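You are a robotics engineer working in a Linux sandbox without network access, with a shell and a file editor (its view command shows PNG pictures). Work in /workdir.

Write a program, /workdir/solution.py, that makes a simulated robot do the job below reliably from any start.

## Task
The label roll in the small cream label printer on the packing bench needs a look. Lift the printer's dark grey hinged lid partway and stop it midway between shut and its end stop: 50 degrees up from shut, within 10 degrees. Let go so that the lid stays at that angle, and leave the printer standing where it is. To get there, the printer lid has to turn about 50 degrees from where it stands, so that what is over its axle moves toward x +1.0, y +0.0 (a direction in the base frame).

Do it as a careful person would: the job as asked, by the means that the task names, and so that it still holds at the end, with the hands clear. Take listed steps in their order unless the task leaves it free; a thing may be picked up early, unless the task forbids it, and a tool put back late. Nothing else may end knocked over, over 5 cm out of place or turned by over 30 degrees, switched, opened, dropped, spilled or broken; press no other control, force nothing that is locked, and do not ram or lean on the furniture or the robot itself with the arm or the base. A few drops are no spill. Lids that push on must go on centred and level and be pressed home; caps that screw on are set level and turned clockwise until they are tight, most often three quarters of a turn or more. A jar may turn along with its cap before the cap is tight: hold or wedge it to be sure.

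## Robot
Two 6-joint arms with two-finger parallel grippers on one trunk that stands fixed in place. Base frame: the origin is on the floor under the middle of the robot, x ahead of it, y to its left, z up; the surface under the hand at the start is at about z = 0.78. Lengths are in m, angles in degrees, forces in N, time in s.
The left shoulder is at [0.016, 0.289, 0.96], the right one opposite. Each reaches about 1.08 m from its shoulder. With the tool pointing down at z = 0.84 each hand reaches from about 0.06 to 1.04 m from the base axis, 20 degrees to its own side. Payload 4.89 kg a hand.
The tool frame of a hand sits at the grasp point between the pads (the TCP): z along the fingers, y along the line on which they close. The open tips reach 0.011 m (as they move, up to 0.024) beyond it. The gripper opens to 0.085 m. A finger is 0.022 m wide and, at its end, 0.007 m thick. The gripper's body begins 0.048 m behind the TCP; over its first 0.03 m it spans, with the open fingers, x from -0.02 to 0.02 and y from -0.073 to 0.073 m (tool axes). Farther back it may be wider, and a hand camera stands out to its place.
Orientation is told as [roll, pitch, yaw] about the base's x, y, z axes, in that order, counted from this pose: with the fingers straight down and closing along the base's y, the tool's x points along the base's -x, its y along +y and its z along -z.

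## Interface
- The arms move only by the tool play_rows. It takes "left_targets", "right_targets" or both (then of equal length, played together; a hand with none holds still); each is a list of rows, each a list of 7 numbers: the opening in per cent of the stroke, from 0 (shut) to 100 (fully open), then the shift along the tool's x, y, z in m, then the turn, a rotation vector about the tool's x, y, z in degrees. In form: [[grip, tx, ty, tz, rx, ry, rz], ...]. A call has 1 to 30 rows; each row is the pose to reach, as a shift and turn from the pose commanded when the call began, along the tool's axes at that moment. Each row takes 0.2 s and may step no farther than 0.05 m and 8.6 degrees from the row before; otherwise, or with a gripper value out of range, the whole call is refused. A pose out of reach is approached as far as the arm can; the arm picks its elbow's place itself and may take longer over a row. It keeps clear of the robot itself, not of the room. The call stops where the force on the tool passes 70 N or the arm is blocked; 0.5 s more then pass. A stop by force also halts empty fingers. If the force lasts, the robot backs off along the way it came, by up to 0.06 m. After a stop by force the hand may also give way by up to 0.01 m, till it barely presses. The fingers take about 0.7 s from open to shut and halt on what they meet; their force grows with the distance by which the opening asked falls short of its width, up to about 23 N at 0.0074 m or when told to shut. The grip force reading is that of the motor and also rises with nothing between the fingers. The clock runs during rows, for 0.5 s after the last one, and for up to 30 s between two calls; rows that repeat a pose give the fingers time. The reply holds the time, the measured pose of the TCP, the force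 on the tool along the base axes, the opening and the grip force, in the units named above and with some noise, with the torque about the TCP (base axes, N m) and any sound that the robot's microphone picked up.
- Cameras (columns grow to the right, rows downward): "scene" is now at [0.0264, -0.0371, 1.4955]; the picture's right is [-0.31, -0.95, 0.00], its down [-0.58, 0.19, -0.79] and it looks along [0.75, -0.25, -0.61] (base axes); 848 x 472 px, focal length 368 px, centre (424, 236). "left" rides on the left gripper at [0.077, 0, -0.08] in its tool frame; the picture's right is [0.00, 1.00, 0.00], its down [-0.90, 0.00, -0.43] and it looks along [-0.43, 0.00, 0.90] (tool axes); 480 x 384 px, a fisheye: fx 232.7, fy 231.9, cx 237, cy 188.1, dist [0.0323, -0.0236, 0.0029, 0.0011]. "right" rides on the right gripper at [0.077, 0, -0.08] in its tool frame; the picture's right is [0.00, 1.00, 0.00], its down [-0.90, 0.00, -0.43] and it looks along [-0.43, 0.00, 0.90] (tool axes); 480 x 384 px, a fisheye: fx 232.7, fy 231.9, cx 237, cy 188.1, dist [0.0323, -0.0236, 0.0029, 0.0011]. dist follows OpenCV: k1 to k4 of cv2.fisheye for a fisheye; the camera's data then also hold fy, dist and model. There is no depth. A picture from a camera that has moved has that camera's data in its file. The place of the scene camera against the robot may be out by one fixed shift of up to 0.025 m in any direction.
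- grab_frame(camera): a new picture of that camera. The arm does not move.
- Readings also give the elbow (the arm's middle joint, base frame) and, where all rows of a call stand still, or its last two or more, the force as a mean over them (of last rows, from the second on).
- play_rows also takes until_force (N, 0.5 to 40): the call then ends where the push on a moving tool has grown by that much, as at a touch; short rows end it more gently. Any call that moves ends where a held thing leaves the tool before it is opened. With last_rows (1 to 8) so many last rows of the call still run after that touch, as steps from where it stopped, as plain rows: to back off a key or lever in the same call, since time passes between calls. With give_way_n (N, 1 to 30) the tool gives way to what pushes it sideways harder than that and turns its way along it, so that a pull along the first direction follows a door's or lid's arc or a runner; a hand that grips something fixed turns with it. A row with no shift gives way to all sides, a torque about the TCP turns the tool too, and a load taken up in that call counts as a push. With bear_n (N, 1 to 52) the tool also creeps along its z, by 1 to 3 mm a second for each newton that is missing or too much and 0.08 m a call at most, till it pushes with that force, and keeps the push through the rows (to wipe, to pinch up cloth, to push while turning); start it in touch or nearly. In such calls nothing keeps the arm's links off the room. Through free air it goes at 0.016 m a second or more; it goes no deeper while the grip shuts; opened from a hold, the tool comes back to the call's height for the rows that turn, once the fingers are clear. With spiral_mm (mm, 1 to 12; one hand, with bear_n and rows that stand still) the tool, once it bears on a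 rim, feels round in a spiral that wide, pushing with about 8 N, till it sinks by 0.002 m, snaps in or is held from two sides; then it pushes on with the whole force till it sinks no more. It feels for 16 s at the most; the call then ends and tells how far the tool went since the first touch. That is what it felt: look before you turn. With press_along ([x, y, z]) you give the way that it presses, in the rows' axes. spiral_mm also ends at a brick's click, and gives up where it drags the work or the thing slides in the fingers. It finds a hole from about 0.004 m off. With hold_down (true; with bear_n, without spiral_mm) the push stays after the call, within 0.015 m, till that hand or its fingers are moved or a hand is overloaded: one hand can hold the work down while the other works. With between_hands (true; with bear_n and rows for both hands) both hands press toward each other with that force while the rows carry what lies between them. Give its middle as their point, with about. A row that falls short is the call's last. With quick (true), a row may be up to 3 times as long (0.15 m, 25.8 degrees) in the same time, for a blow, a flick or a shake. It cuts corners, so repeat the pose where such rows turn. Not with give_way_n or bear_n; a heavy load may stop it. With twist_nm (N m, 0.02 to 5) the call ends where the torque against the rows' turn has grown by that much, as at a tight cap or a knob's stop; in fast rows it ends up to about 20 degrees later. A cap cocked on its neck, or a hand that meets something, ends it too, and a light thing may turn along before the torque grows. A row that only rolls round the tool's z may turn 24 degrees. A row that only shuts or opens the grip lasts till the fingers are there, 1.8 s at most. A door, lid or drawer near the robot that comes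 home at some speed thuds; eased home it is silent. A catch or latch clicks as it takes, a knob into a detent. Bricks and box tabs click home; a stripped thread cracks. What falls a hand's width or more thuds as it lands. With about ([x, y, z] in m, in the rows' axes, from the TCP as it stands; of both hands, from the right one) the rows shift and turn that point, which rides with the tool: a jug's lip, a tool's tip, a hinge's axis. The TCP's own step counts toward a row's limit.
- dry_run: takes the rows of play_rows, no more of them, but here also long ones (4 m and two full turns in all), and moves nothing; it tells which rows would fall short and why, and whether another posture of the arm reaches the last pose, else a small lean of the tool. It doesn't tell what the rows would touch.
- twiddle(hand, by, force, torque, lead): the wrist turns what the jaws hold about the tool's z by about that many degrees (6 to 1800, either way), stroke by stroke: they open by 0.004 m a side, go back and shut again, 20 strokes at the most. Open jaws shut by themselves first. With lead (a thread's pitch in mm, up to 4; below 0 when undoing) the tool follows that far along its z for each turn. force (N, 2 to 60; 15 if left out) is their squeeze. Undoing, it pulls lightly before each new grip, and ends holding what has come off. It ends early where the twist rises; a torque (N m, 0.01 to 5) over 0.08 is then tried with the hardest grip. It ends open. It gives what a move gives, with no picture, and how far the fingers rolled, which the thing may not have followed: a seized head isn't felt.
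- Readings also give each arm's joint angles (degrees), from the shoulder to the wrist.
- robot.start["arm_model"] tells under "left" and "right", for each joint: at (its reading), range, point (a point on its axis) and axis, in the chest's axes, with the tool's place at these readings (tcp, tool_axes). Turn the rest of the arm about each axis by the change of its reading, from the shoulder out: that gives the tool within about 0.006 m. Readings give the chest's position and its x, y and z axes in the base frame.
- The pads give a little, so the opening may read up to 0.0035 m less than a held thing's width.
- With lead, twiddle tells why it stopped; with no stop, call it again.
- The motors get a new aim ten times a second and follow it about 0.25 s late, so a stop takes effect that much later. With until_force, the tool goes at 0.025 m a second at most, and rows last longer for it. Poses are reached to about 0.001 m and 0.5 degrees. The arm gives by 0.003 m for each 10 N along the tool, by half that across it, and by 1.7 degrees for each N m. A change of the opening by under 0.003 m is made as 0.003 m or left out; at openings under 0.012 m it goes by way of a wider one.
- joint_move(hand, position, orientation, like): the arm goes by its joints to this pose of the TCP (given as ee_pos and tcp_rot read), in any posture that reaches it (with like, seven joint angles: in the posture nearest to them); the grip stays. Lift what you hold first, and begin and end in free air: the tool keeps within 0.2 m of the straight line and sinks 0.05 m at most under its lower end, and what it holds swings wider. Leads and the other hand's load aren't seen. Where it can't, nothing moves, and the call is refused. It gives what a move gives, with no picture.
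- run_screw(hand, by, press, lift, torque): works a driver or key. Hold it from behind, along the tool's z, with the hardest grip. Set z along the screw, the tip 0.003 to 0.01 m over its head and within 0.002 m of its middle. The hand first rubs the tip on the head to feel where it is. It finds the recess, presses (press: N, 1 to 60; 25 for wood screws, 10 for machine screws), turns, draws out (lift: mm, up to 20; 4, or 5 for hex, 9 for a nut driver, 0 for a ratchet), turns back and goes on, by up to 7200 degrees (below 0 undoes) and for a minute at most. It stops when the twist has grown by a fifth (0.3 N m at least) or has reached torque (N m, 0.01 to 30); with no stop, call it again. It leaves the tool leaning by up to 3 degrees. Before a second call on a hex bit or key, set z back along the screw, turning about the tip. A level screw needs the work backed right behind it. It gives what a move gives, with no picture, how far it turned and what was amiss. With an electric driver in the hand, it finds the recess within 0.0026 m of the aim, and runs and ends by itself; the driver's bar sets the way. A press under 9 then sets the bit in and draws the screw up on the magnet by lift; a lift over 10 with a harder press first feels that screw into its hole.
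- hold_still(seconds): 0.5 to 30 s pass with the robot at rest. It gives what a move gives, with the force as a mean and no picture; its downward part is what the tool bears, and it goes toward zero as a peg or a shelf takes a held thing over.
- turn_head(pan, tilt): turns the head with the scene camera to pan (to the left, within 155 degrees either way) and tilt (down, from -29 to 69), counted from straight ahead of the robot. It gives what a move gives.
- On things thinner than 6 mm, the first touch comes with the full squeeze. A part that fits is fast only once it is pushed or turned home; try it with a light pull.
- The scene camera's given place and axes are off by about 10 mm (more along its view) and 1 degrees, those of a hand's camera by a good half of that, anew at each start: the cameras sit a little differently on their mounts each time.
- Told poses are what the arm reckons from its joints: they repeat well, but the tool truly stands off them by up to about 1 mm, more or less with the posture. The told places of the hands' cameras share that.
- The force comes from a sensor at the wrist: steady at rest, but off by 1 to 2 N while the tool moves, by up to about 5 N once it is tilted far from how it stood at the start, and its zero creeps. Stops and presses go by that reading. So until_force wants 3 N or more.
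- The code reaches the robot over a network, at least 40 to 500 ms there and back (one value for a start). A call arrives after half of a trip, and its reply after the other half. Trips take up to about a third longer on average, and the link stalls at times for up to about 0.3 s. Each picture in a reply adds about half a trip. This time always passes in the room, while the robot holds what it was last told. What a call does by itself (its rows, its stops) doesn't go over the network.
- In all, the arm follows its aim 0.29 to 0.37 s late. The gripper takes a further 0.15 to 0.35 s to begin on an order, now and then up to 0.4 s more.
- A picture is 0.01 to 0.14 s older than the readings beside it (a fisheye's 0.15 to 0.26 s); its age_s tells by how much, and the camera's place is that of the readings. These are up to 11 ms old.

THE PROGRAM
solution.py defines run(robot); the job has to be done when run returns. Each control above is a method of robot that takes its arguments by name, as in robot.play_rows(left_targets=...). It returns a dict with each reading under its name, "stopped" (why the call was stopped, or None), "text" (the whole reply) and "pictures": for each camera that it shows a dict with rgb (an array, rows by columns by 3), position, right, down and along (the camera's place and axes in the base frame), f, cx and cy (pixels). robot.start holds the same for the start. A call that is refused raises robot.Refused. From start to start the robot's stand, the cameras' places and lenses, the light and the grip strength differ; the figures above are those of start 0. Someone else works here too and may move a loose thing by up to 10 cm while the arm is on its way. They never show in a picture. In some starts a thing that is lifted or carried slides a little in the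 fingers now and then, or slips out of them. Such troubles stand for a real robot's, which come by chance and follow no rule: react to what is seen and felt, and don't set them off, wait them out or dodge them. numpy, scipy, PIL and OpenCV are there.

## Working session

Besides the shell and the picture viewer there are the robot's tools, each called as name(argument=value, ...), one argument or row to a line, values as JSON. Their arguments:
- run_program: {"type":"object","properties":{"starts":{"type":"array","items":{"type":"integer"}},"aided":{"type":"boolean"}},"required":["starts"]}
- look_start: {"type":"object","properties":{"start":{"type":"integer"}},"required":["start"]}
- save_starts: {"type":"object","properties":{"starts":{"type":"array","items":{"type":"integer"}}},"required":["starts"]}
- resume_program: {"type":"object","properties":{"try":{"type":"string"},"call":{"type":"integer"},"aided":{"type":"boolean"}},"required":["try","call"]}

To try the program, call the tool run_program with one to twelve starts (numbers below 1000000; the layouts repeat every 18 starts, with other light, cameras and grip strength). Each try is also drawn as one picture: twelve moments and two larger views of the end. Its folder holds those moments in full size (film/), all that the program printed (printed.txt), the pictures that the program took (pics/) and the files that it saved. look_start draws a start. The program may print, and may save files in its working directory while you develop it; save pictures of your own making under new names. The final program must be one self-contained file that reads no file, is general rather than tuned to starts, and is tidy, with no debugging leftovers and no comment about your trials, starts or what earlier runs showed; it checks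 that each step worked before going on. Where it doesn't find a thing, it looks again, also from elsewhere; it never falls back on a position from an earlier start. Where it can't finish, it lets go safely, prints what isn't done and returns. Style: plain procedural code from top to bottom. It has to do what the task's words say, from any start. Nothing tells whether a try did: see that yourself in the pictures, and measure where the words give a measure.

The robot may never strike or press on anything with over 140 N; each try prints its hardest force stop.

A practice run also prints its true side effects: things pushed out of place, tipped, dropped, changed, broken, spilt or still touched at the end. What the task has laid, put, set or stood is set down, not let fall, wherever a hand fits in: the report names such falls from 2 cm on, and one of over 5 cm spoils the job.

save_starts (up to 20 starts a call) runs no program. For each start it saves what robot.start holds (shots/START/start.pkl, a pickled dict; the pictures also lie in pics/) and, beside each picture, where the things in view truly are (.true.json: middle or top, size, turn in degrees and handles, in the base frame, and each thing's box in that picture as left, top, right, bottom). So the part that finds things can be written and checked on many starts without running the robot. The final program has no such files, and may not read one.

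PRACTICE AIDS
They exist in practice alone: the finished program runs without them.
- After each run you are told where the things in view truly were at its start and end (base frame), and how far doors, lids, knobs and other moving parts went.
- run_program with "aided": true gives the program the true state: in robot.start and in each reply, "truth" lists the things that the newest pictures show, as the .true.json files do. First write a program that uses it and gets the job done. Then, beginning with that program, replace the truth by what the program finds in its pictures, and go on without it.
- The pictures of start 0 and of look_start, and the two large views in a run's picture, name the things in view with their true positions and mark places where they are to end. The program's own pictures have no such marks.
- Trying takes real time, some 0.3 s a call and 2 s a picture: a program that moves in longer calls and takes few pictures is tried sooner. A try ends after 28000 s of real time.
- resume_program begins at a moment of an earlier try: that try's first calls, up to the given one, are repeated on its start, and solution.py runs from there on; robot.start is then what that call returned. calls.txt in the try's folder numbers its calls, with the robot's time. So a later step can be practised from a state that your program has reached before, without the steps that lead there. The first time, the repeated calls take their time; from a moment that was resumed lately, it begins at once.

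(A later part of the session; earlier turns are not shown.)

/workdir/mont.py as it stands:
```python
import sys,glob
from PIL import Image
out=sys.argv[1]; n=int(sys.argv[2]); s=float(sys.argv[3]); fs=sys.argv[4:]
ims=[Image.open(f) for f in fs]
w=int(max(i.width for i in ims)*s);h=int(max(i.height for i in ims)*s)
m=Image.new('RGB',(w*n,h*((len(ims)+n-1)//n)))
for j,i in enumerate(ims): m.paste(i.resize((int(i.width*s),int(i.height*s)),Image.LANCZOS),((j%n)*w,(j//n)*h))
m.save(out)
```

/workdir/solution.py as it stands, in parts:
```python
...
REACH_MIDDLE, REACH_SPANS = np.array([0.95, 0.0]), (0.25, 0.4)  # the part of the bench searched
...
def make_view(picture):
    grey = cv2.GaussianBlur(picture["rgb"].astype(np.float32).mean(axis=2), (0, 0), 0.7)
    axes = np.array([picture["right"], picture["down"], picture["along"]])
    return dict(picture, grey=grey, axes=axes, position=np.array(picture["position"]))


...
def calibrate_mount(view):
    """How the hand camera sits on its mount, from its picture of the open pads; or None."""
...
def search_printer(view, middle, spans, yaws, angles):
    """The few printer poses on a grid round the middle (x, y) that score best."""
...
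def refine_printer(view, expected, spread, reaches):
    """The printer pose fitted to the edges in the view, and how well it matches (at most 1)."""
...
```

```bash
cd /workdir && cat runs/009_start23456/pics/008_scene.json; echo; cat > t8.py <<'EOF'
import sys,glob,json,numpy as np,cv2
import solution as S
from solution import *
from multiprocessing import Pool
np.set_printoptions(suppress=True,precision=3,linewidth=170)
def load(f):
    d=json.load(open(f[:-4]+'.json')); d['rgb']=cv2.imread(f)[...,::-1]; return make_view(d)
def job(r):
    fs=[f for f in sorted(glob.glob(r+'/pics/*.png')) if '/000_' not in f]
    o=r.split('/')[1]+' '
    v=load(fs[0]); c=search_printer(v,REACH_MIDDLE,REACH_SPANS,range(-36,37,12),[0.])
    p,m=max([refine_printer(v,q,[0.01,0.01,0.003,5,3],(6,5,4,3,2)) for q in c],key=lambda f:f[1]); o+=f'scene {p[:2]} {m:.2f}'
    ft=S.fit_to_edges
    for f in fs[1:]:
        sh=[]
        def spy(*a): x=ft(*a); sh.append(x[1]); return x
        S.fit_to_edges=spy; calibrate_mount(load(f)); S.fit_to_edges=ft
        o+=f' | {f[-13:-4]} pads {sh[-1]:.2f}'
    return o
if __name__=='__main__':
    for o in Pool(2).map(job,sorted(glob.glob(sys.argv[1]))): print(o)
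EOF
OMP_NUM_THREADS=1 python3 t8.py 'runs/009_*'
```

```text
{"position": [0.0349, 0.0, 1.5008], "right": [0.0001, -1.0, 0.0], "down": [-0.5739, -0.0001, -0.8189], "along": [0.8189, 0.0001, -0.5739], "f": 292.1, "cx": 424.0, "cy": 236.0, "age_s": 0.097}
009_start10335 scene [ 1.054 -0.091] 0.89 | 013_right pads 0.98 | 018_right pads 1.00 | 031_right pads 0.98
009_start131313 scene [ 1.043 -0.072] 0.82 | 013_right pads 0.98 | 019_right pads 1.00 | 032_right pads 1.00
009_start1417 scene [ 1.054 -0.029] 0.88 | 013_right pads 0.98 | 018_right pads 0.98 | 031_right pads 0.98
009_start203 scene [ 0.999 -0.003] 0.83 | 013_right pads 0.98 | 019_right pads 0.97 | 032_right pads 0.97
009_start23456 scene [ 1.026 -0.031] 0.88 | 013_right pads 0.97 | 018_right pads 1.00 | 023_right pads 0.97 | 036_right pads 1.00
009_start2938 scene [ 1.064 -0.019] 0.82 | 013_right pads 0.98 | 019_right pads 0.97 | 032_right pads 1.00
009_start400871 scene [ 1.005 -0.006] 0.78 | 013_right pads 0.98 | 018_right pads 0.94 | 031_right pads 1.00
009_start48111 scene [ 1.079 -0.018] 0.88 | 013_right pads 0.98 | 018_right pads 0.98 | 024_right pads 0.98 | 037_right pads 0.98
009_start5021 scene [ 0.965 -0.029] 0.79 | 013_right pads 1.00 | 018_right pads 0.95 | 031_right pads 1.00
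009_start77002 scene [0.991 0.028] 0.87 | /013_left pads 1.00 | /018_left pads 0.97 | /023_left pads 1.00 | /036_left pads 0.98
009_start7764 scene [ 1.037 -0.048] 0.81 | 013_right pads 1.00 | 018_right pads 0.98 | 031_right pads 1.00
009_start905550 scene [ 1.038 -0.096] 0.86 | 013_right pads 0.98 | 019_right pads 0.97 | 032_right pads 0.97
```

View /workdir/runs/009_start48111/film.png

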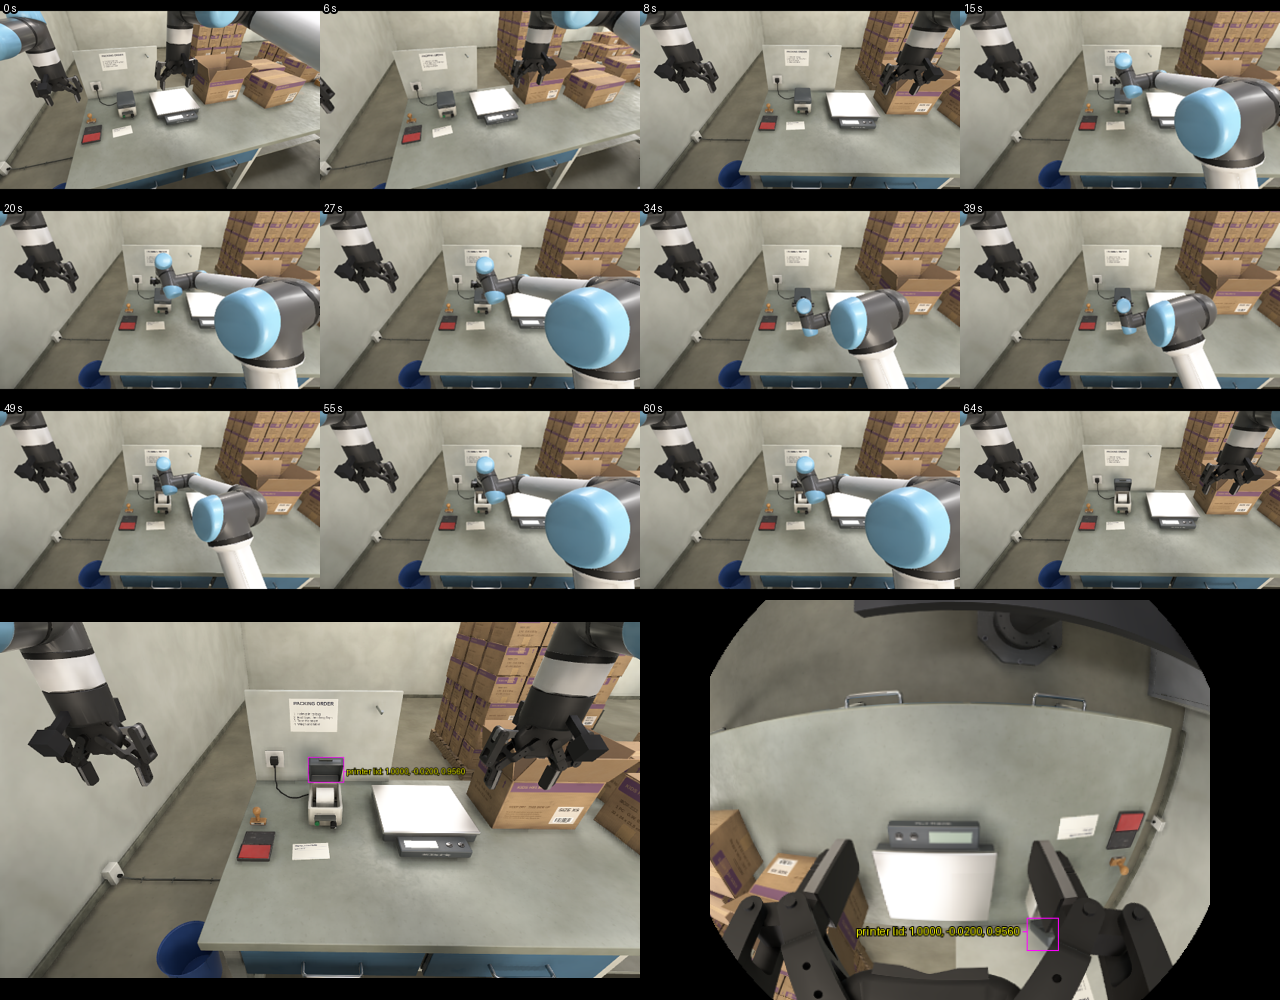

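run_program(
  starts=[318,641,999,3047,6180,14142,27182,57721,161803,314159,662607,871234],
)

```text
start 318: the program ran to its end; ended at 65 s after 31 calls; force stops 0; side effects: none; picture: runs/010_start318/film.png
truly, at the start (base frame, m): printer lid middle [0.947, -0.07, 0.891], turned to -0.0 degrees (shut 0.0, open 100.0)
truly, at the end (base frame, m): printer lid middle [1.001, -0.07, 0.956], turned to 50.6 degrees (shut 0.0, open 100.0)
truly, parts that move: printer lid turns from 0 (shut) to 100 (open) degrees: -0 at the start, -0 to 50.6 on the way, 50.6 at the end; printer power switch turns from 0 (shut) to 90 (open) degrees: 90 at the start, 90 to 90 on the way, 90 at the end; print button slides from 0 (shut) to 4 (open) mm: -0 at the start, -0 to -0 on the way, -0 at the end; left bench drawer slides from 0 (shut) to 380 (open) mm: 0 at the start, 0 to 0 on the way, 0 at the end; scale power key slides from 0 (shut) to 2 (open) mm: -0 at the start, -0 to -0 on the way, -0 at the end
Done: the lid stands at 51 degrees and the hands are clear.

start 641: the program ran to its end; ended at 64 s after 27 calls; force stops 0; side effects: none; picture: runs/010_start641/film.png
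truly, at the start (base frame, m): printer lid middle [0.897, -0.02, 0.891], turned to -0.0 degrees (shut 0.0, open 100.0); scale power key middle [0.665, -0.44, 0.822], slid to -0.0 (shut 0.0, open 0.002); tare key middle [0.665, -0.48, 0.822], slid to -0.0 (shut 0.0, open 0.002)
truly, at the end (base frame, m): printer lid middle [0.951, -0.02, 0.956], turned to 50.5 degrees (shut 0.0, open 100.0)
truly, parts that move: printer lid turns from 0 (shut) to 100 (open) degrees: -0 at the start, -0 to 50.5 on the way, 50.5 at the end; scale power key slides from 0 (shut) to 2 (open) mm: -0 at the start, -0 to -0 on the way, -0 at the end; tare key slides from 0 (shut) to 2 (open) mm: -0 at the start, -0 to -0 on the way, -0 at the end; printer power switch turns from 0 (shut) to 90 (open) degrees: 90 at the start, 90 to 90 on the way, 90 at the end; print button slides from 0 (shut) to 4 (open) mm: -0 at the start, -0 to -0 on the way, -0 at the end; left bench drawer slides from 0 (shut) to 380 (open) mm: 0 at the start, 0 to 0 on the way, 0 at the end
Done: the lid stands at 50 degrees and the hands are clear.

start 999: the program ran to its end; ended at 64 s after 27 calls; force stops 0; side effects: none; picture: runs/010_start999/film.png
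truly, at the start (base frame, m): printer lid middle [0.947, -0.07, 0.891], turned to -0.0 degrees (shut 0.0, open 100.0)
truly, at the end (base frame, m): printer lid middle [1.001, -0.07, 0.956], turned to 50.6 degrees (shut 0.0, open 100.0)
truly, parts that move: printer lid turns from 0 (shut) to 100 (open) degrees: -0 at the start, -0 to 50.6 on the way, 50.6 at the end; printer power switch turns from 0 (shut) to 90 (open) degrees: 90 at the start, 90 to 90 on the way, 90 at the end; print button slides from 0 (shut) to 4 (open) mm: -0 at the start, -0 to -0 on the way, -0 at the end; left bench drawer slides from 0 (shut) to 380 (open) mm: 0 at the start, 0 to 0 on the way, 0 at the end; scale power key slides from 0 (shut) to 2 (open) mm: -0 at the start, -0 to -0 on the way, -0 at the end
Done: the lid stands at 51 degrees and the hands are clear.

start 3047: the program ran to its end; ended at 64 s after 27 calls; force stops 0; side effects: none; picture: runs/010_start3047/film.png
truly, at the start (base frame, m): printer lid middle [0.897, -0.02, 0.891], turned to -0.0 degrees (shut 0.0, open 100.0); scale power key middle [0.665, -0.44, 0.822], slid to -0.0 (shut 0.0, open 0.002)
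truly, at the end (base frame, m): printer lid middle [0.951, -0.02, 0.956], turned to 50.7 degrees (shut 0.0, open 100.0)
truly, parts that move: printer lid turns from 0 (shut) to 100 (open) degrees: -0 at the start, -0 to 50.7 on the way, 50.7 at the end; scale power key slides from 0 (shut) to 2 (open) mm: -0 at the start, -0 to -0 on the way, -0 at the end; printer power switch turns from 0 (shut) to 90 (open) degrees: 90 at the start, 90 to 90 on the way, 90 at the end; print button slides from 0 (shut) to 4 (open) mm: -0 at the start, -0 to -0 on the way, -0 at the end; left bench drawer slides from 0 (shut) to 380 (open) mm: 0 at the start, 0 to 0 on the way, 0 at the end
Done: the lid stands at 51 degrees and the hands are clear.

start 6180: the program ran to its end; ended at 57 s after 27 calls; force stops 0; side effects: none; picture: runs/010_start6180/film.png
truly, at the start (base frame, m): printer lid middle [0.947, -0.07, 0.891], turned to -0.0 degrees (shut 0.0, open 100.0); ink pad middle [0.74, 0.17, 0.788], turned -90.0 degrees
truly, at the end (base frame, m): printer lid middle [1.001, -0.07, 0.956], turned to 50.5 degrees (shut 0.0, open 100.0)
truly, parts that move: printer lid turns from 0 (shut) to 100 (open) degrees: -0 at the start, -0 to 50.5 on the way, 50.5 at the end; print button slides from 0 (shut) to 4 (open) mm: -0 at the start, -0 to -0 on the way, -0 at the end; printer power switch turns from 0 (shut) to 90 (open) degrees: 90 at the start, 90 to 90 on the way, 90 at the end; left bench drawer slides from 0 (shut) to 380 (open) mm: 0 at the start, 0 to 0 on the way, 0 at the end; scale power key slides from 0 (shut) to 2 (open) mm: -0 at the start, -0 to -0 on the way, -0 at the end
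Done: the lid stands at 51 degrees and the hands are clear.

start 14142: the program ran to its end; ended at 63 s after 27 calls; force stops 0; side effects: none; picture: runs/010_start14142/film.png
truly, at the start (base frame, m): printer lid middle [0.947, -0.07, 0.891], turned to -0.0 degrees (shut 0.0, open 100.0)
truly, at the end (base frame, m): printer lid middle [1.001, -0.071, 0.956], turned to 50.7 degrees (shut 0.0, open 100.0)
truly, parts that move: printer lid turns from 0 (shut) to 100 (open) degrees: -0 at the start, -0 to 50.7 on the way, 50.7 at the end; printer power switch turns from 0 (shut) to 90 (open) degrees: 90 at the start, 90 to 90 on the way, 90 at the end; print button slides from 0 (shut) to 4 (open) mm: -0 at the start, -0 to -0 on the way, -0 at the end; left bench drawer slides from 0 (shut) to 380 (open) mm: 0 at the start, 0 to 0 on the way, 0 at the end; scale power key slides from 0 (shut) to 2 (open) mm: -0 at the start, -0 to -0 on the way, -0 at the end
Done: the lid stands at 51 degrees and the hands are clear.

start 27182: the program ran to its end; ended at 61 s after 27 calls; force stops 0; side effects: none; picture: runs/010_start27182/film.png
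truly, at the start (base frame, m): printer lid middle [0.897, -0.02, 0.891], turned to -0.0 degrees (shut 0.0, open 100.0); ink pad middle [0.69, 0.22, 0.788], turned -90.0 degrees; inspection card middle [0.67, 0.03, 0.78], turned -86.0 degrees; rubber stamp middle [0.82, 0.24, 0.819], turned -90.0 degrees
truly, at the end (base frame, m): printer lid middle [0.95, -0.02, 0.956], turned to 50.0 degrees (shut 0.0, open 100.0)
truly, parts that move: printer lid turns from 0 (shut) to 100 (open) degrees: -0 at the start, -0 to 50 on the way, 50 at the end; printer power switch turns from 0 (shut) to 90 (open) degrees: 90 at the start, 90 to 90 on the way, 90 at the end; print button slides from 0 (shut) to 4 (open) mm: -0 at the start, -0 to -0 on the way, -0 at the end; scale power key slides from 0 (shut) to 2 (open) mm: -0 at the start, -0 to -0 on the way, -0 at the end
Done: the lid stands at 50 degrees and the hands are clear.

start 57721: the program ran to its end; ended at 63 s after 31 calls; force stops 0; side effects: none; picture: runs/010_start57721/film.png
truly, at the start (base frame, m): printer lid middle [0.947, -0.02, 0.891], turned to -0.0 degrees (shut 0.0, open 100.0); ink pad middle [0.74, 0.22, 0.788], turned -90.0 degrees; inspection card middle [0.72, 0.03, 0.78], turned -86.0 degrees
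truly, at the end (base frame, m): printer lid middle [1.001, -0.02, 0.956], turned to 50.6 degrees (shut 0.0, open 100.0)
truly, parts that move: printer lid turns from 0 (shut) to 100 (open) degrees: -0 at the start, -0 to 50.6 on the way, 50.6 at the end; print button slides from 0 (shut) to 4 (open) mm: -0 at the start, -0 to -0 on the way, -0 at the end; printer power switch turns from 0 (shut) to 90 (open) degrees: 90 at the start, 90 to 90 on the way, 90 at the end; left bench drawer slides from 0 (shut) to 380 (open) mm: 0 at the start, 0 to 0 on the way, 0 at the end; scale power key slides from 0 (shut) to 2 (open) mm: -0 at the start, -0 to -0 on the way, -0 at the end
Done: the lid stands at 51 degrees and the hands are clear.

start 161803: the program ran to its end; ended at 58 s after 27 calls; force stops 0; side effects: none; picture: runs/010_start161803/film.png
truly, at the start (base frame, m): printer lid middle [0.947, -0.02, 0.891], turned to -0.0 degrees (shut 0.0, open 100.0); ink pad middle [0.74, 0.22, 0.788], turned -90.0 degrees; inspection card middle [0.72, 0.03, 0.78], turned -86.0 degrees
truly, at the end (base frame, m): printer lid middle [1.0, -0.02, 0.956], turned to 50.1 degrees (shut 0.0, open 100.0)
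truly, parts that move: printer lid turns from 0 (shut) to 100 (open) degrees: -0 at the start, -0 to 50.1 on the way, 50.1 at the end; printer power switch turns from 0 (shut) to 90 (open) degrees: 90 at the start, 90 to 90 on the way, 90 at the end; print button slides from 0 (shut) to 4 (open) mm: -0 at the start, -0 to -0 on the way, -0 at the end; left bench drawer slides from 0 (shut) to 380 (open) mm: 0 at the start, 0 to 0 on the way, 0 at the end; scale power key slides from 0 (shut) to 2 (open) mm: -0 at the start, -0 to -0 on the way, -0 at the end
Done: the lid stands at 50 degrees and the hands are clear.

start 314159: the program ran to its end; ended at 68 s after 27 calls; force stops 0; side effects: none; picture: runs/010_start314159/film.png
truly, at the start (base frame, m): printer lid middle [0.897, -0.02, 0.891], turned to -0.0 degrees (shut 0.0, open 100.0)
truly, at the end (base frame, m): printer lid middle [0.951, -0.02, 0.956], turned to 50.3 degrees (shut 0.0, open 100.0)
truly, parts that move: printer lid turns from 0 (shut) to 100 (open) degrees: -0 at the start, -0 to 50.3 on the way, 50.3 at the end; printer power switch turns from 0 (shut) to 90 (open) degrees: 90 at the start, 90 to 90 on the way, 90 at the end; print button slides from 0 (shut) to 4 (open) mm: -0 at the start, -0 to -0 on the way, -0 at the end; left bench drawer slides from 0 (shut) to 380 (open) mm: 0 at the start, 0 to 0 on the way, 0 at the end; scale power key slides from 0 (shut) to 2 (open) mm: -0 at the start, -0 to -0 on the way, -0 at the end
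Done: the lid stands at 51 degrees and the hands are clear.

start 662607: the program ran to its end; ended at 59 s after 27 calls; force stops 0; side effects: none; picture: runs/010_start662607/film.png
truly, at the start (base frame, m): printer lid middle [0.947, -0.07, 0.891], turned to -0.0 degrees (shut 0.0, open 100.0); ink pad middle [0.74, 0.17, 0.788], turned -90.0 degrees
truly, at the end (base frame, m): printer lid middle [1.001, -0.07, 0.956], turned to 50.3 degrees (shut 0.0, open 100.0)
truly, parts that move: printer lid turns from 0 (shut) to 100 (open) degrees: -0 at the start, -0 to 50.3 on the way, 50.3 at the end; print button slides from 0 (shut) to 4 (open) mm: -0 at the start, -0 to -0 on the way, -0 at the end; printer power switch turns from 0 (shut) to 90 (open) degrees: 90 at the start, 90 to 90 on the way, 90 at the end; left bench drawer slides from 0 (shut) to 380 (open) mm: 0 at the start, 0 to 0 on the way, 0 at the end; scale power key slides from 0 (shut) to 2 (open) mm: -0 at the start, -0 to -0 on the way, -0 at the end
Done: the lid stands at 51 degrees and the hands are clear.

start 871234: the program ran to its end; ended at 61 s after 31 calls; force stops 0; side effects: none; picture: runs/010_start871234/film.png
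truly, at the start (base frame, m): printer lid middle [0.897, -0.02, 0.891], turned to -0.0 degrees (shut 0.0, open 100.0); scale power key middle [0.665, -0.44, 0.822], slid to -0.0 (shut 0.0, open 0.002); ink pad middle [0.69, 0.22, 0.788], turned -90.0 degrees; tare key middle [0.665, -0.48, 0.822], slid to -0.0 (shut 0.0, open 0.002)
truly, at the end (base frame, m): printer lid middle [0.951, -0.02, 0.956], turned to 50.4 degrees (shut 0.0, open 100.0)
truly, parts that move: printer lid turns from 0 (shut) to 100 (open) degrees: -0 at the start, -0 to 50.4 on the way, 50.4 at the end; scale power key slides from 0 (shut) to 2 (open) mm: -0 at the start, -0 to -0 on the way, -0 at the end; tare key slides from 0 (shut) to 2 (open) mm: -0 at the start, -0 to -0 on the way, -0 at the end; print button slides from 0 (shut) to 4 (open) mm: -0 at the start, -0 to -0 on the way, -0 at the end; printer power switch turns from 0 (shut) to 90 (open) degrees: 90 at the start, 90 to 90 on the way, 90 at the end; left bench drawer slides from 0 (shut) to 380 (open) mm: 0 at the start, 0 to 0 on the way, 0 at the end
Done: the lid stands at 51 degrees and the hands are clear.
```

run_program(
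  starts=[36,55,74,489,8123,19876,35791,86420,246813,505051,733337,999983],
)

```text
start 36: the program ran to its end; ended at 66 s after 27 calls; force stops 0; side effects: none; picture: runs/011_start36/film.png
truly, at the start (base frame, m): printer lid middle [0.947, -0.07, 0.891], turned to -0.0 degrees (shut 0.0, open 100.0)
truly, at the end (base frame, m): printer lid middle [1.001, -0.07, 0.956], turned to 50.5 degrees (shut 0.0, open 100.0)
truly, parts that move: printer lid turns from 0 (shut) to 100 (open) degrees: -0 at the start, -0 to 50.5 on the way, 50.5 at the end; print button slides from 0 (shut) to 4 (open) mm: -0 at the start, -0 to -0 on the way, -0 at the end; printer power switch turns from 0 (shut) to 90 (open) degrees: 90 at the start, 90 to 90 on the way, 90 at the end; left bench drawer slides from 0 (shut) to 380 (open) mm: 0 at the start, 0 to 0 on the way, 0 at the end; scale power key slides from 0 (shut) to 2 (open) mm: -0 at the start, -0 to -0 on the way, -0 at the end
Done: the lid stands at 51 degrees and the hands are clear.

start 55: the program ran to its end; ended at 59 s after 27 calls; force stops 0; side effects: none; picture: runs/011_start55/film.png
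truly, at the start (base frame, m): printer lid middle [0.947, -0.02, 0.891], turned to -0.0 degrees (shut 0.0, open 100.0); ink pad middle [0.74, 0.22, 0.788], turned -90.0 degrees
truly, at the end (base frame, m): printer lid middle [1.0, -0.02, 0.956], turned to 50.2 degrees (shut 0.0, open 100.0)
truly, parts that move: printer lid turns from 0 (shut) to 100 (open) degrees: -0 at the start, -0 to 50.3 on the way, 50.2 at the end; printer power switch turns from 0 (shut) to 90 (open) degrees: 90 at the start, 90 to 90 on the way, 90 at the end; print button slides from 0 (shut) to 4 (open) mm: -0 at the start, -0 to -0 on the way, -0 at the end; left bench drawer slides from 0 (shut) to 380 (open) mm: 0 at the start, 0 to 0 on the way, 0 at the end; scale power key slides from 0 (shut) to 2 (open) mm: -0 at the start, -0 to -0 on the way, -0 at the end
Done: the lid stands at 51 degrees and the hands are clear.

start 74: the program ran to its end; ended at 65 s after 27 calls; force stops 0; side effects: none; picture: runs/011_start74/film.png
truly, at the start (base frame, m): printer lid middle [0.897, -0.02, 0.891], turned to -0.0 degrees (shut 0.0, open 100.0); scale power key middle [0.665, -0.44, 0.822], slid to -0.0 (shut 0.0, open 0.002)
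truly, at the end (base frame, m): printer lid middle [0.951, -0.02, 0.956], turned to 50.7 degrees (shut 0.0, open 100.0)
truly, parts that move: printer lid turns from 0 (shut) to 100 (open) degrees: -0 at the start, -0 to 50.7 on the way, 50.7 at the end; scale power key slides from 0 (shut) to 2 (open) mm: -0 at the start, -0 to -0 on the way, -0 at the end; printer power switch turns from 0 (shut) to 90 (open) degrees: 90 at the start, 90 to 90 on the way, 90 at the end; print button slides from 0 (shut) to 4 (open) mm: -0 at the start, -0 to -0 on the way, -0 at the end; left bench drawer slides from 0 (shut) to 380 (open) mm: 0 at the start, 0 to 0 on the way, 0 at the end
Done: the lid stands at 51 degrees and the hands are clear.

start 489: the program ran to its end; ended at 71 s after 31 calls; force stops 0; side effects: none; picture: runs/011_start489/film.png
truly, at the start (base frame, m): printer lid middle [0.947, -0.07, 0.891], turned to -0.0 degrees (shut 0.0, open 100.0); ink pad middle [0.74, 0.17, 0.788], turned -90.0 degrees
truly, at the end (base frame, m): printer lid middle [1.001, -0.07, 0.956], turned to 50.6 degrees (shut 0.0, open 100.0)
truly, parts that move: printer lid turns from 0 (shut) to 100 (open) degrees: -0 at the start, -0 to 50.6 on the way, 50.6 at the end; print button slides from 0 (shut) to 4 (open) mm: -0 at the start, -0 to -0 on the way, -0 at the end; printer power switch turns from 0 (shut) to 90 (open) degrees: 90 at the start, 90 to 90 on the way, 90 at the end; left bench drawer slides from 0 (shut) to 380 (open) mm: 0 at the start, 0 to 0 on the way, 0 at the end; scale power key slides from 0 (shut) to 2 (open) mm: -0 at the start, -0 to -0 on the way, -0 at the end
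Done: the lid stands at 51 degrees and the hands are clear.

start 8123: the program ran to its end; ended at 56 s after 27 calls; force stops 0; side effects: none; picture: runs/011_start8123/film.png
truly, at the start (base frame, m): printer lid middle [0.897, -0.02, 0.891], turned to -0.0 degrees (shut 0.0, open 100.0)
truly, at the end (base frame, m): printer lid middle [0.951, -0.02, 0.956], turned to 50.3 degrees (shut 0.0, open 100.0)
truly, parts that move: printer lid turns from 0 (shut) to 100 (open) degrees: -0 at the start, -0 to 50.3 on the way, 50.3 at the end; printer power switch turns from 0 (shut) to 90 (open) degrees: 90 at the start, 90 to 90 on the way, 90 at the end; print button slides from 0 (shut) to 4 (open) mm: -0 at the start, -0 to -0 on the way, -0 at the end; left bench drawer slides from 0 (shut) to 380 (open) mm: 0 at the start, 0 to 0 on the way, 0 at the end; scale power key slides from 0 (shut) to 2 (open) mm: -0 at the start, -0 to -0 on the way, -0 at the end
Done: the lid stands at 50 degrees and the hands are clear.

start 19876: the program ran to its end; ended at 66 s after 27 calls; force stops 0; side effects: none; picture: runs/011_start19876/film.png
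truly, at the start (base frame, m): printer lid middle [0.947, -0.02, 0.891], turned to -0.0 degrees (shut 0.0, open 100.0); scale power key middle [0.715, -0.44, 0.822], slid to -0.0 (shut 0.0, open 0.002); ink pad middle [0.74, 0.22, 0.788], turned -90.0 degrees
truly, at the end (base frame, m): printer lid middle [1.001, -0.02, 0.956], turned to 50.4 degrees (shut 0.0, open 100.0)
truly, parts that move: printer lid turns from 0 (shut) to 100 (open) degrees: -0 at the start, -0 to 50.4 on the way, 50.4 at the end; scale power key slides from 0 (shut) to 2 (open) mm: -0 at the start, -0 to -0 on the way, -0 at the end; print button slides from 0 (shut) to 4 (open) mm: -0 at the start, -0 to -0 on the way, -0 at the end; printer power switch turns from 0 (shut) to 90 (open) degrees: 90 at the start, 90 to 90 on the way, 90 at the end; left bench drawer slides from 0 (shut) to 380 (open) mm: 0 at the start, 0 to 0 on the way, 0 at the end
Done: the lid stands at 51 degrees and the hands are clear.

start 35791: the program ran to its end; ended at 62 s after 27 calls; force stops 0; side effects: none; picture: runs/011_start35791/film.png
truly, at the start (base frame, m): printer lid middle [0.947, -0.02, 0.891], turned to -0.0 degrees (shut 0.0, open 100.0); ink pad middle [0.74, 0.22, 0.788], turned -90.0 degrees
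truly, at the end (base frame, m): printer lid middle [1.001, -0.02, 0.956], turned to 50.5 degrees (shut 0.0, open 100.0)
truly, parts that move: printer lid turns from 0 (shut) to 100 (open) degrees: -0 at the start, -0 to 50.5 on the way, 50.5 at the end; print button slides from 0 (shut) to 4 (open) mm: -0 at the start, -0 to -0 on the way, -0 at the end; printer power switch turns from 0 (shut) to 90 (open) degrees: 90 at the start, 90 to 90 on the way, 90 at the end; left bench drawer slides from 0 (shut) to 380 (open) mm: 0 at the start, 0 to 0 on the way, 0 at the end; scale power key slides from 0 (shut) to 2 (open) mm: -0 at the start, -0 to -0 on the way, -0 at the end
Done: the lid stands at 50 degrees and the hands are clear.

start 86420: the program ran to its end; ended at 71 s after 31 calls; force stops 0; side effects: none; picture: runs/011_start86420/film.png
truly, at the start (base frame, m): printer lid middle [0.897, -0.02, 0.891], turned to -0.0 degrees (shut 0.0, open 100.0)
truly, at the end (base frame, m): printer lid middle [0.951, -0.02, 0.956], turned to 50.5 degrees (shut 0.0, open 100.0)
truly, parts that move: printer lid turns from 0 (shut) to 100 (open) degrees: -0 at the start, -0 to 50.5 on the way, 50.5 at the end; print button slides from 0 (shut) to 4 (open) mm: -0 at the start, -0 to -0 on the way, -0 at the end; printer power switch turns from 0 (shut) to 90 (open) degrees: 90 at the start, 90 to 90 on the way, 90 at the end; left bench drawer slides from 0 (shut) to 380 (open) mm: 0 at the start, 0 to 0 on the way, 0 at the end; scale power key slides from 0 (shut) to 2 (open) mm: -0 at the start, -0 to -0 on the way, -0 at the end
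Done: the lid stands at 50 degrees and the hands are clear.

start 246813: the program ran to its end; ended at 62 s after 27 calls; force stops 0; side effects: none; picture: runs/011_start246813/film.png
truly, at the start (base frame, m): printer lid middle [0.947, -0.02, 0.891], turned to -0.0 degrees (shut 0.0, open 100.0)
truly, at the end (base frame, m): printer lid middle [1.001, -0.02, 0.956], turned to 50.3 degrees (shut 0.0, open 100.0)
truly, parts that move: printer lid turns from 0 (shut) to 100 (open) degrees: -0 at the start, -0 to 50.3 on the way, 50.3 at the end; printer power switch turns from 0 (shut) to 90 (open) degrees: 90 at the start, 90 to 90 on the way, 90 at the end; print button slides from 0 (shut) to 4 (open) mm: -0 at the start, -0 to -0 on the way, -0 at the end; left bench drawer slides from 0 (shut) to 380 (open) mm: 0 at the start, 0 to 0 on the way, 0 at the end; scale power key slides from 0 (shut) to 2 (open) mm: -0 at the start, -0 to -0 on the way, -0 at the end
Done: the lid stands at 50 degrees and the hands are clear.

start 505051: the program ran to its end; ended at 57 s after 27 calls; force stops 0; side effects: none; picture: runs/011_start505051/film.png
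truly, at the start (base frame, m): printer lid middle [0.947, -0.02, 0.891], turned to -0.0 degrees (shut 0.0, open 100.0)
truly, at the end (base frame, m): printer lid middle [1.001, -0.02, 0.956], turned to 50.6 degrees (shut 0.0, open 100.0)
truly, parts that move: printer lid turns from 0 (shut) to 100 (open) degrees: -0 at the start, -0 to 50.6 on the way, 50.6 at the end; printer power switch turns from 0 (shut) to 90 (open) degrees: 90 at the start, 90 to 90 on the way, 90 at the end; print button slides from 0 (shut) to 4 (open) mm: -0 at the start, -0 to -0 on the way, -0 at the end; left bench drawer slides from 0 (shut) to 380 (open) mm: 0 at the start, 0 to 0 on the way, 0 at the end; scale power key slides from 0 (shut) to 2 (open) mm: -0 at the start, -0 to -0 on the way, -0 at the end
Done: the lid stands at 51 degrees and the hands are clear.

start 733337: the program ran to its end; ended at 65 s after 27 calls; force stops 0; side effects: none; picture: runs/011_start733337/film.png
truly, at the start (base frame, m): printer lid middle [0.897, -0.02, 0.891], turned to -0.0 degrees (shut 0.0, open 100.0); ink pad middle [0.69, 0.22, 0.788], turned -90.0 degrees
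truly, at the end (base frame, m): printer lid middle [0.95, -0.02, 0.956], turned to 50.2 degrees (shut 0.0, open 100.0)
truly, parts that move: printer lid turns from 0 (shut) to 100 (open) degrees: -0 at the start, -0 to 50.2 on the way, 50.2 at the end; printer power switch turns from 0 (shut) to 90 (open) degrees: 90 at the start, 90 to 90 on the way, 90 at the end; print button slides from 0 (shut) to 4 (open) mm: -0 at the start, -0 to -0 on the way, -0 at the end; left bench drawer slides from 0 (shut) to 380 (open) mm: 0 at the start, 0 to 0 on the way, 0 at the end; scale power key slides from 0 (shut) to 2 (open) mm: -0 at the start, -0 to -0 on the way, -0 at the end
Done: the lid stands at 51 degrees and the hands are clear.

start 999983: the program ran to its end; ended at 57 s after 27 calls; force stops 0; side effects: none; picture: runs/011_start999983/film.png
truly, at the start (base frame, m): printer lid middle [0.897, -0.02, 0.891], turned to -0.0 degrees (shut 0.0, open 100.0)
truly, at the end (base frame, m): printer lid middle [0.95, -0.02, 0.956], turned to 50.1 degrees (shut 0.0, open 100.0)
truly, parts that move: printer lid turns from 0 (shut) to 100 (open) degrees: -0 at the start, -0 to 50.1 on the way, 50.1 at the end; printer power switch turns from 0 (shut) to 90 (open) degrees: 90 at the start, 90 to 90 on the way, 90 at the end; print button slides from 0 (shut) to 4 (open) mm: -0 at the start, -0 to -0 on the way, -0 at the end; left bench drawer slides from 0 (shut) to 380 (open) mm: 0 at the start, 0 to 0 on the way, 0 at the end; scale power key slides from 0 (shut) to 2 (open) mm: -0 at the start, -0 to -0 on the way, -0 at the end
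Done: the lid stands at 50 degrees and the hands are clear.
```

```bash
cd /workdir && cmp solution.py final.py && grep -c "dev only\|truth\|open(" solution.py; cat runs/009_*/printed.txt runs/01[01]_*/printed.txt | sort | uniq -c; fs=""; for r in runs/011_*; do fs="$fs $(ls $r/pics/*.png | sort | tail -1)"; done; python3 mont.py m.png 4 0.7 $fs
```

```text
0
     13 Done: the lid stands at 50 degrees and the hands are clear.
     23 Done: the lid stands at 51 degrees and the hands are clear.
```

View /workdir/m.png

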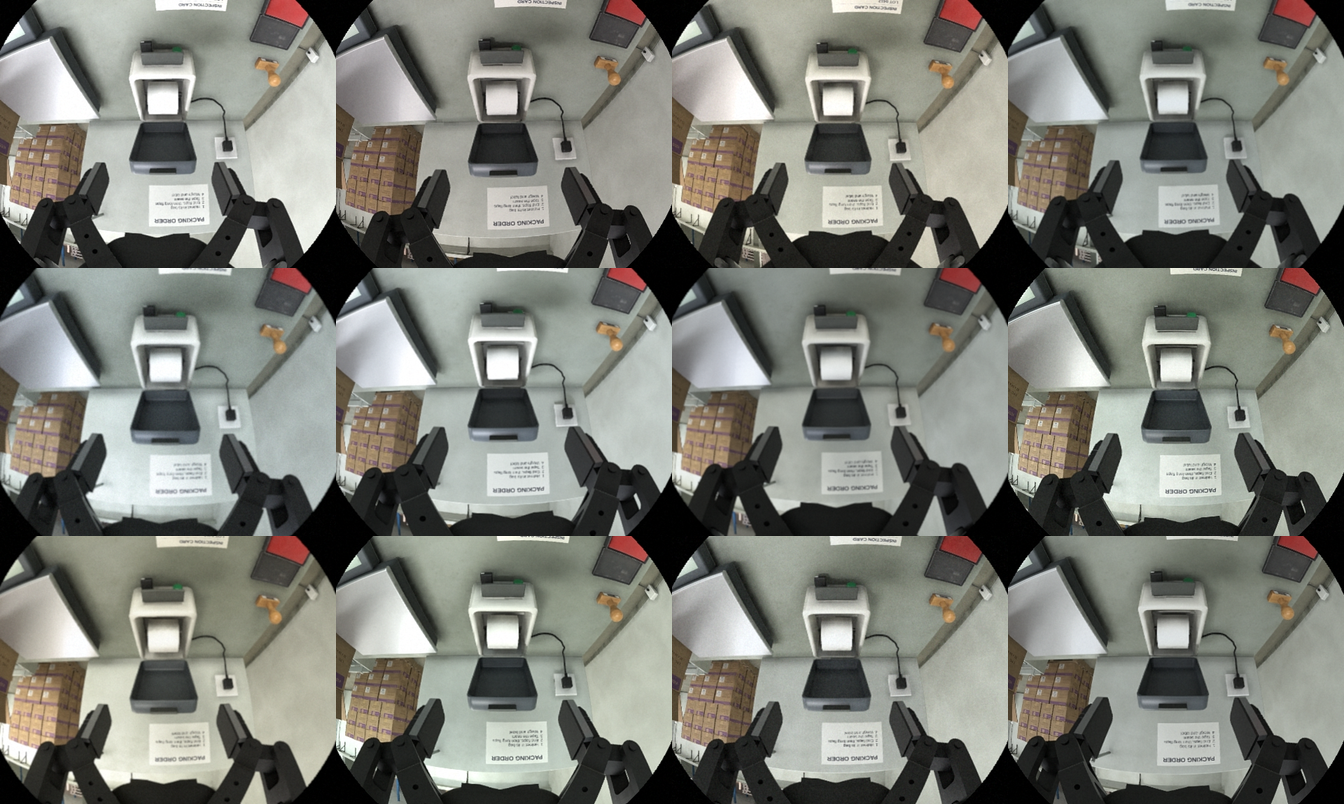

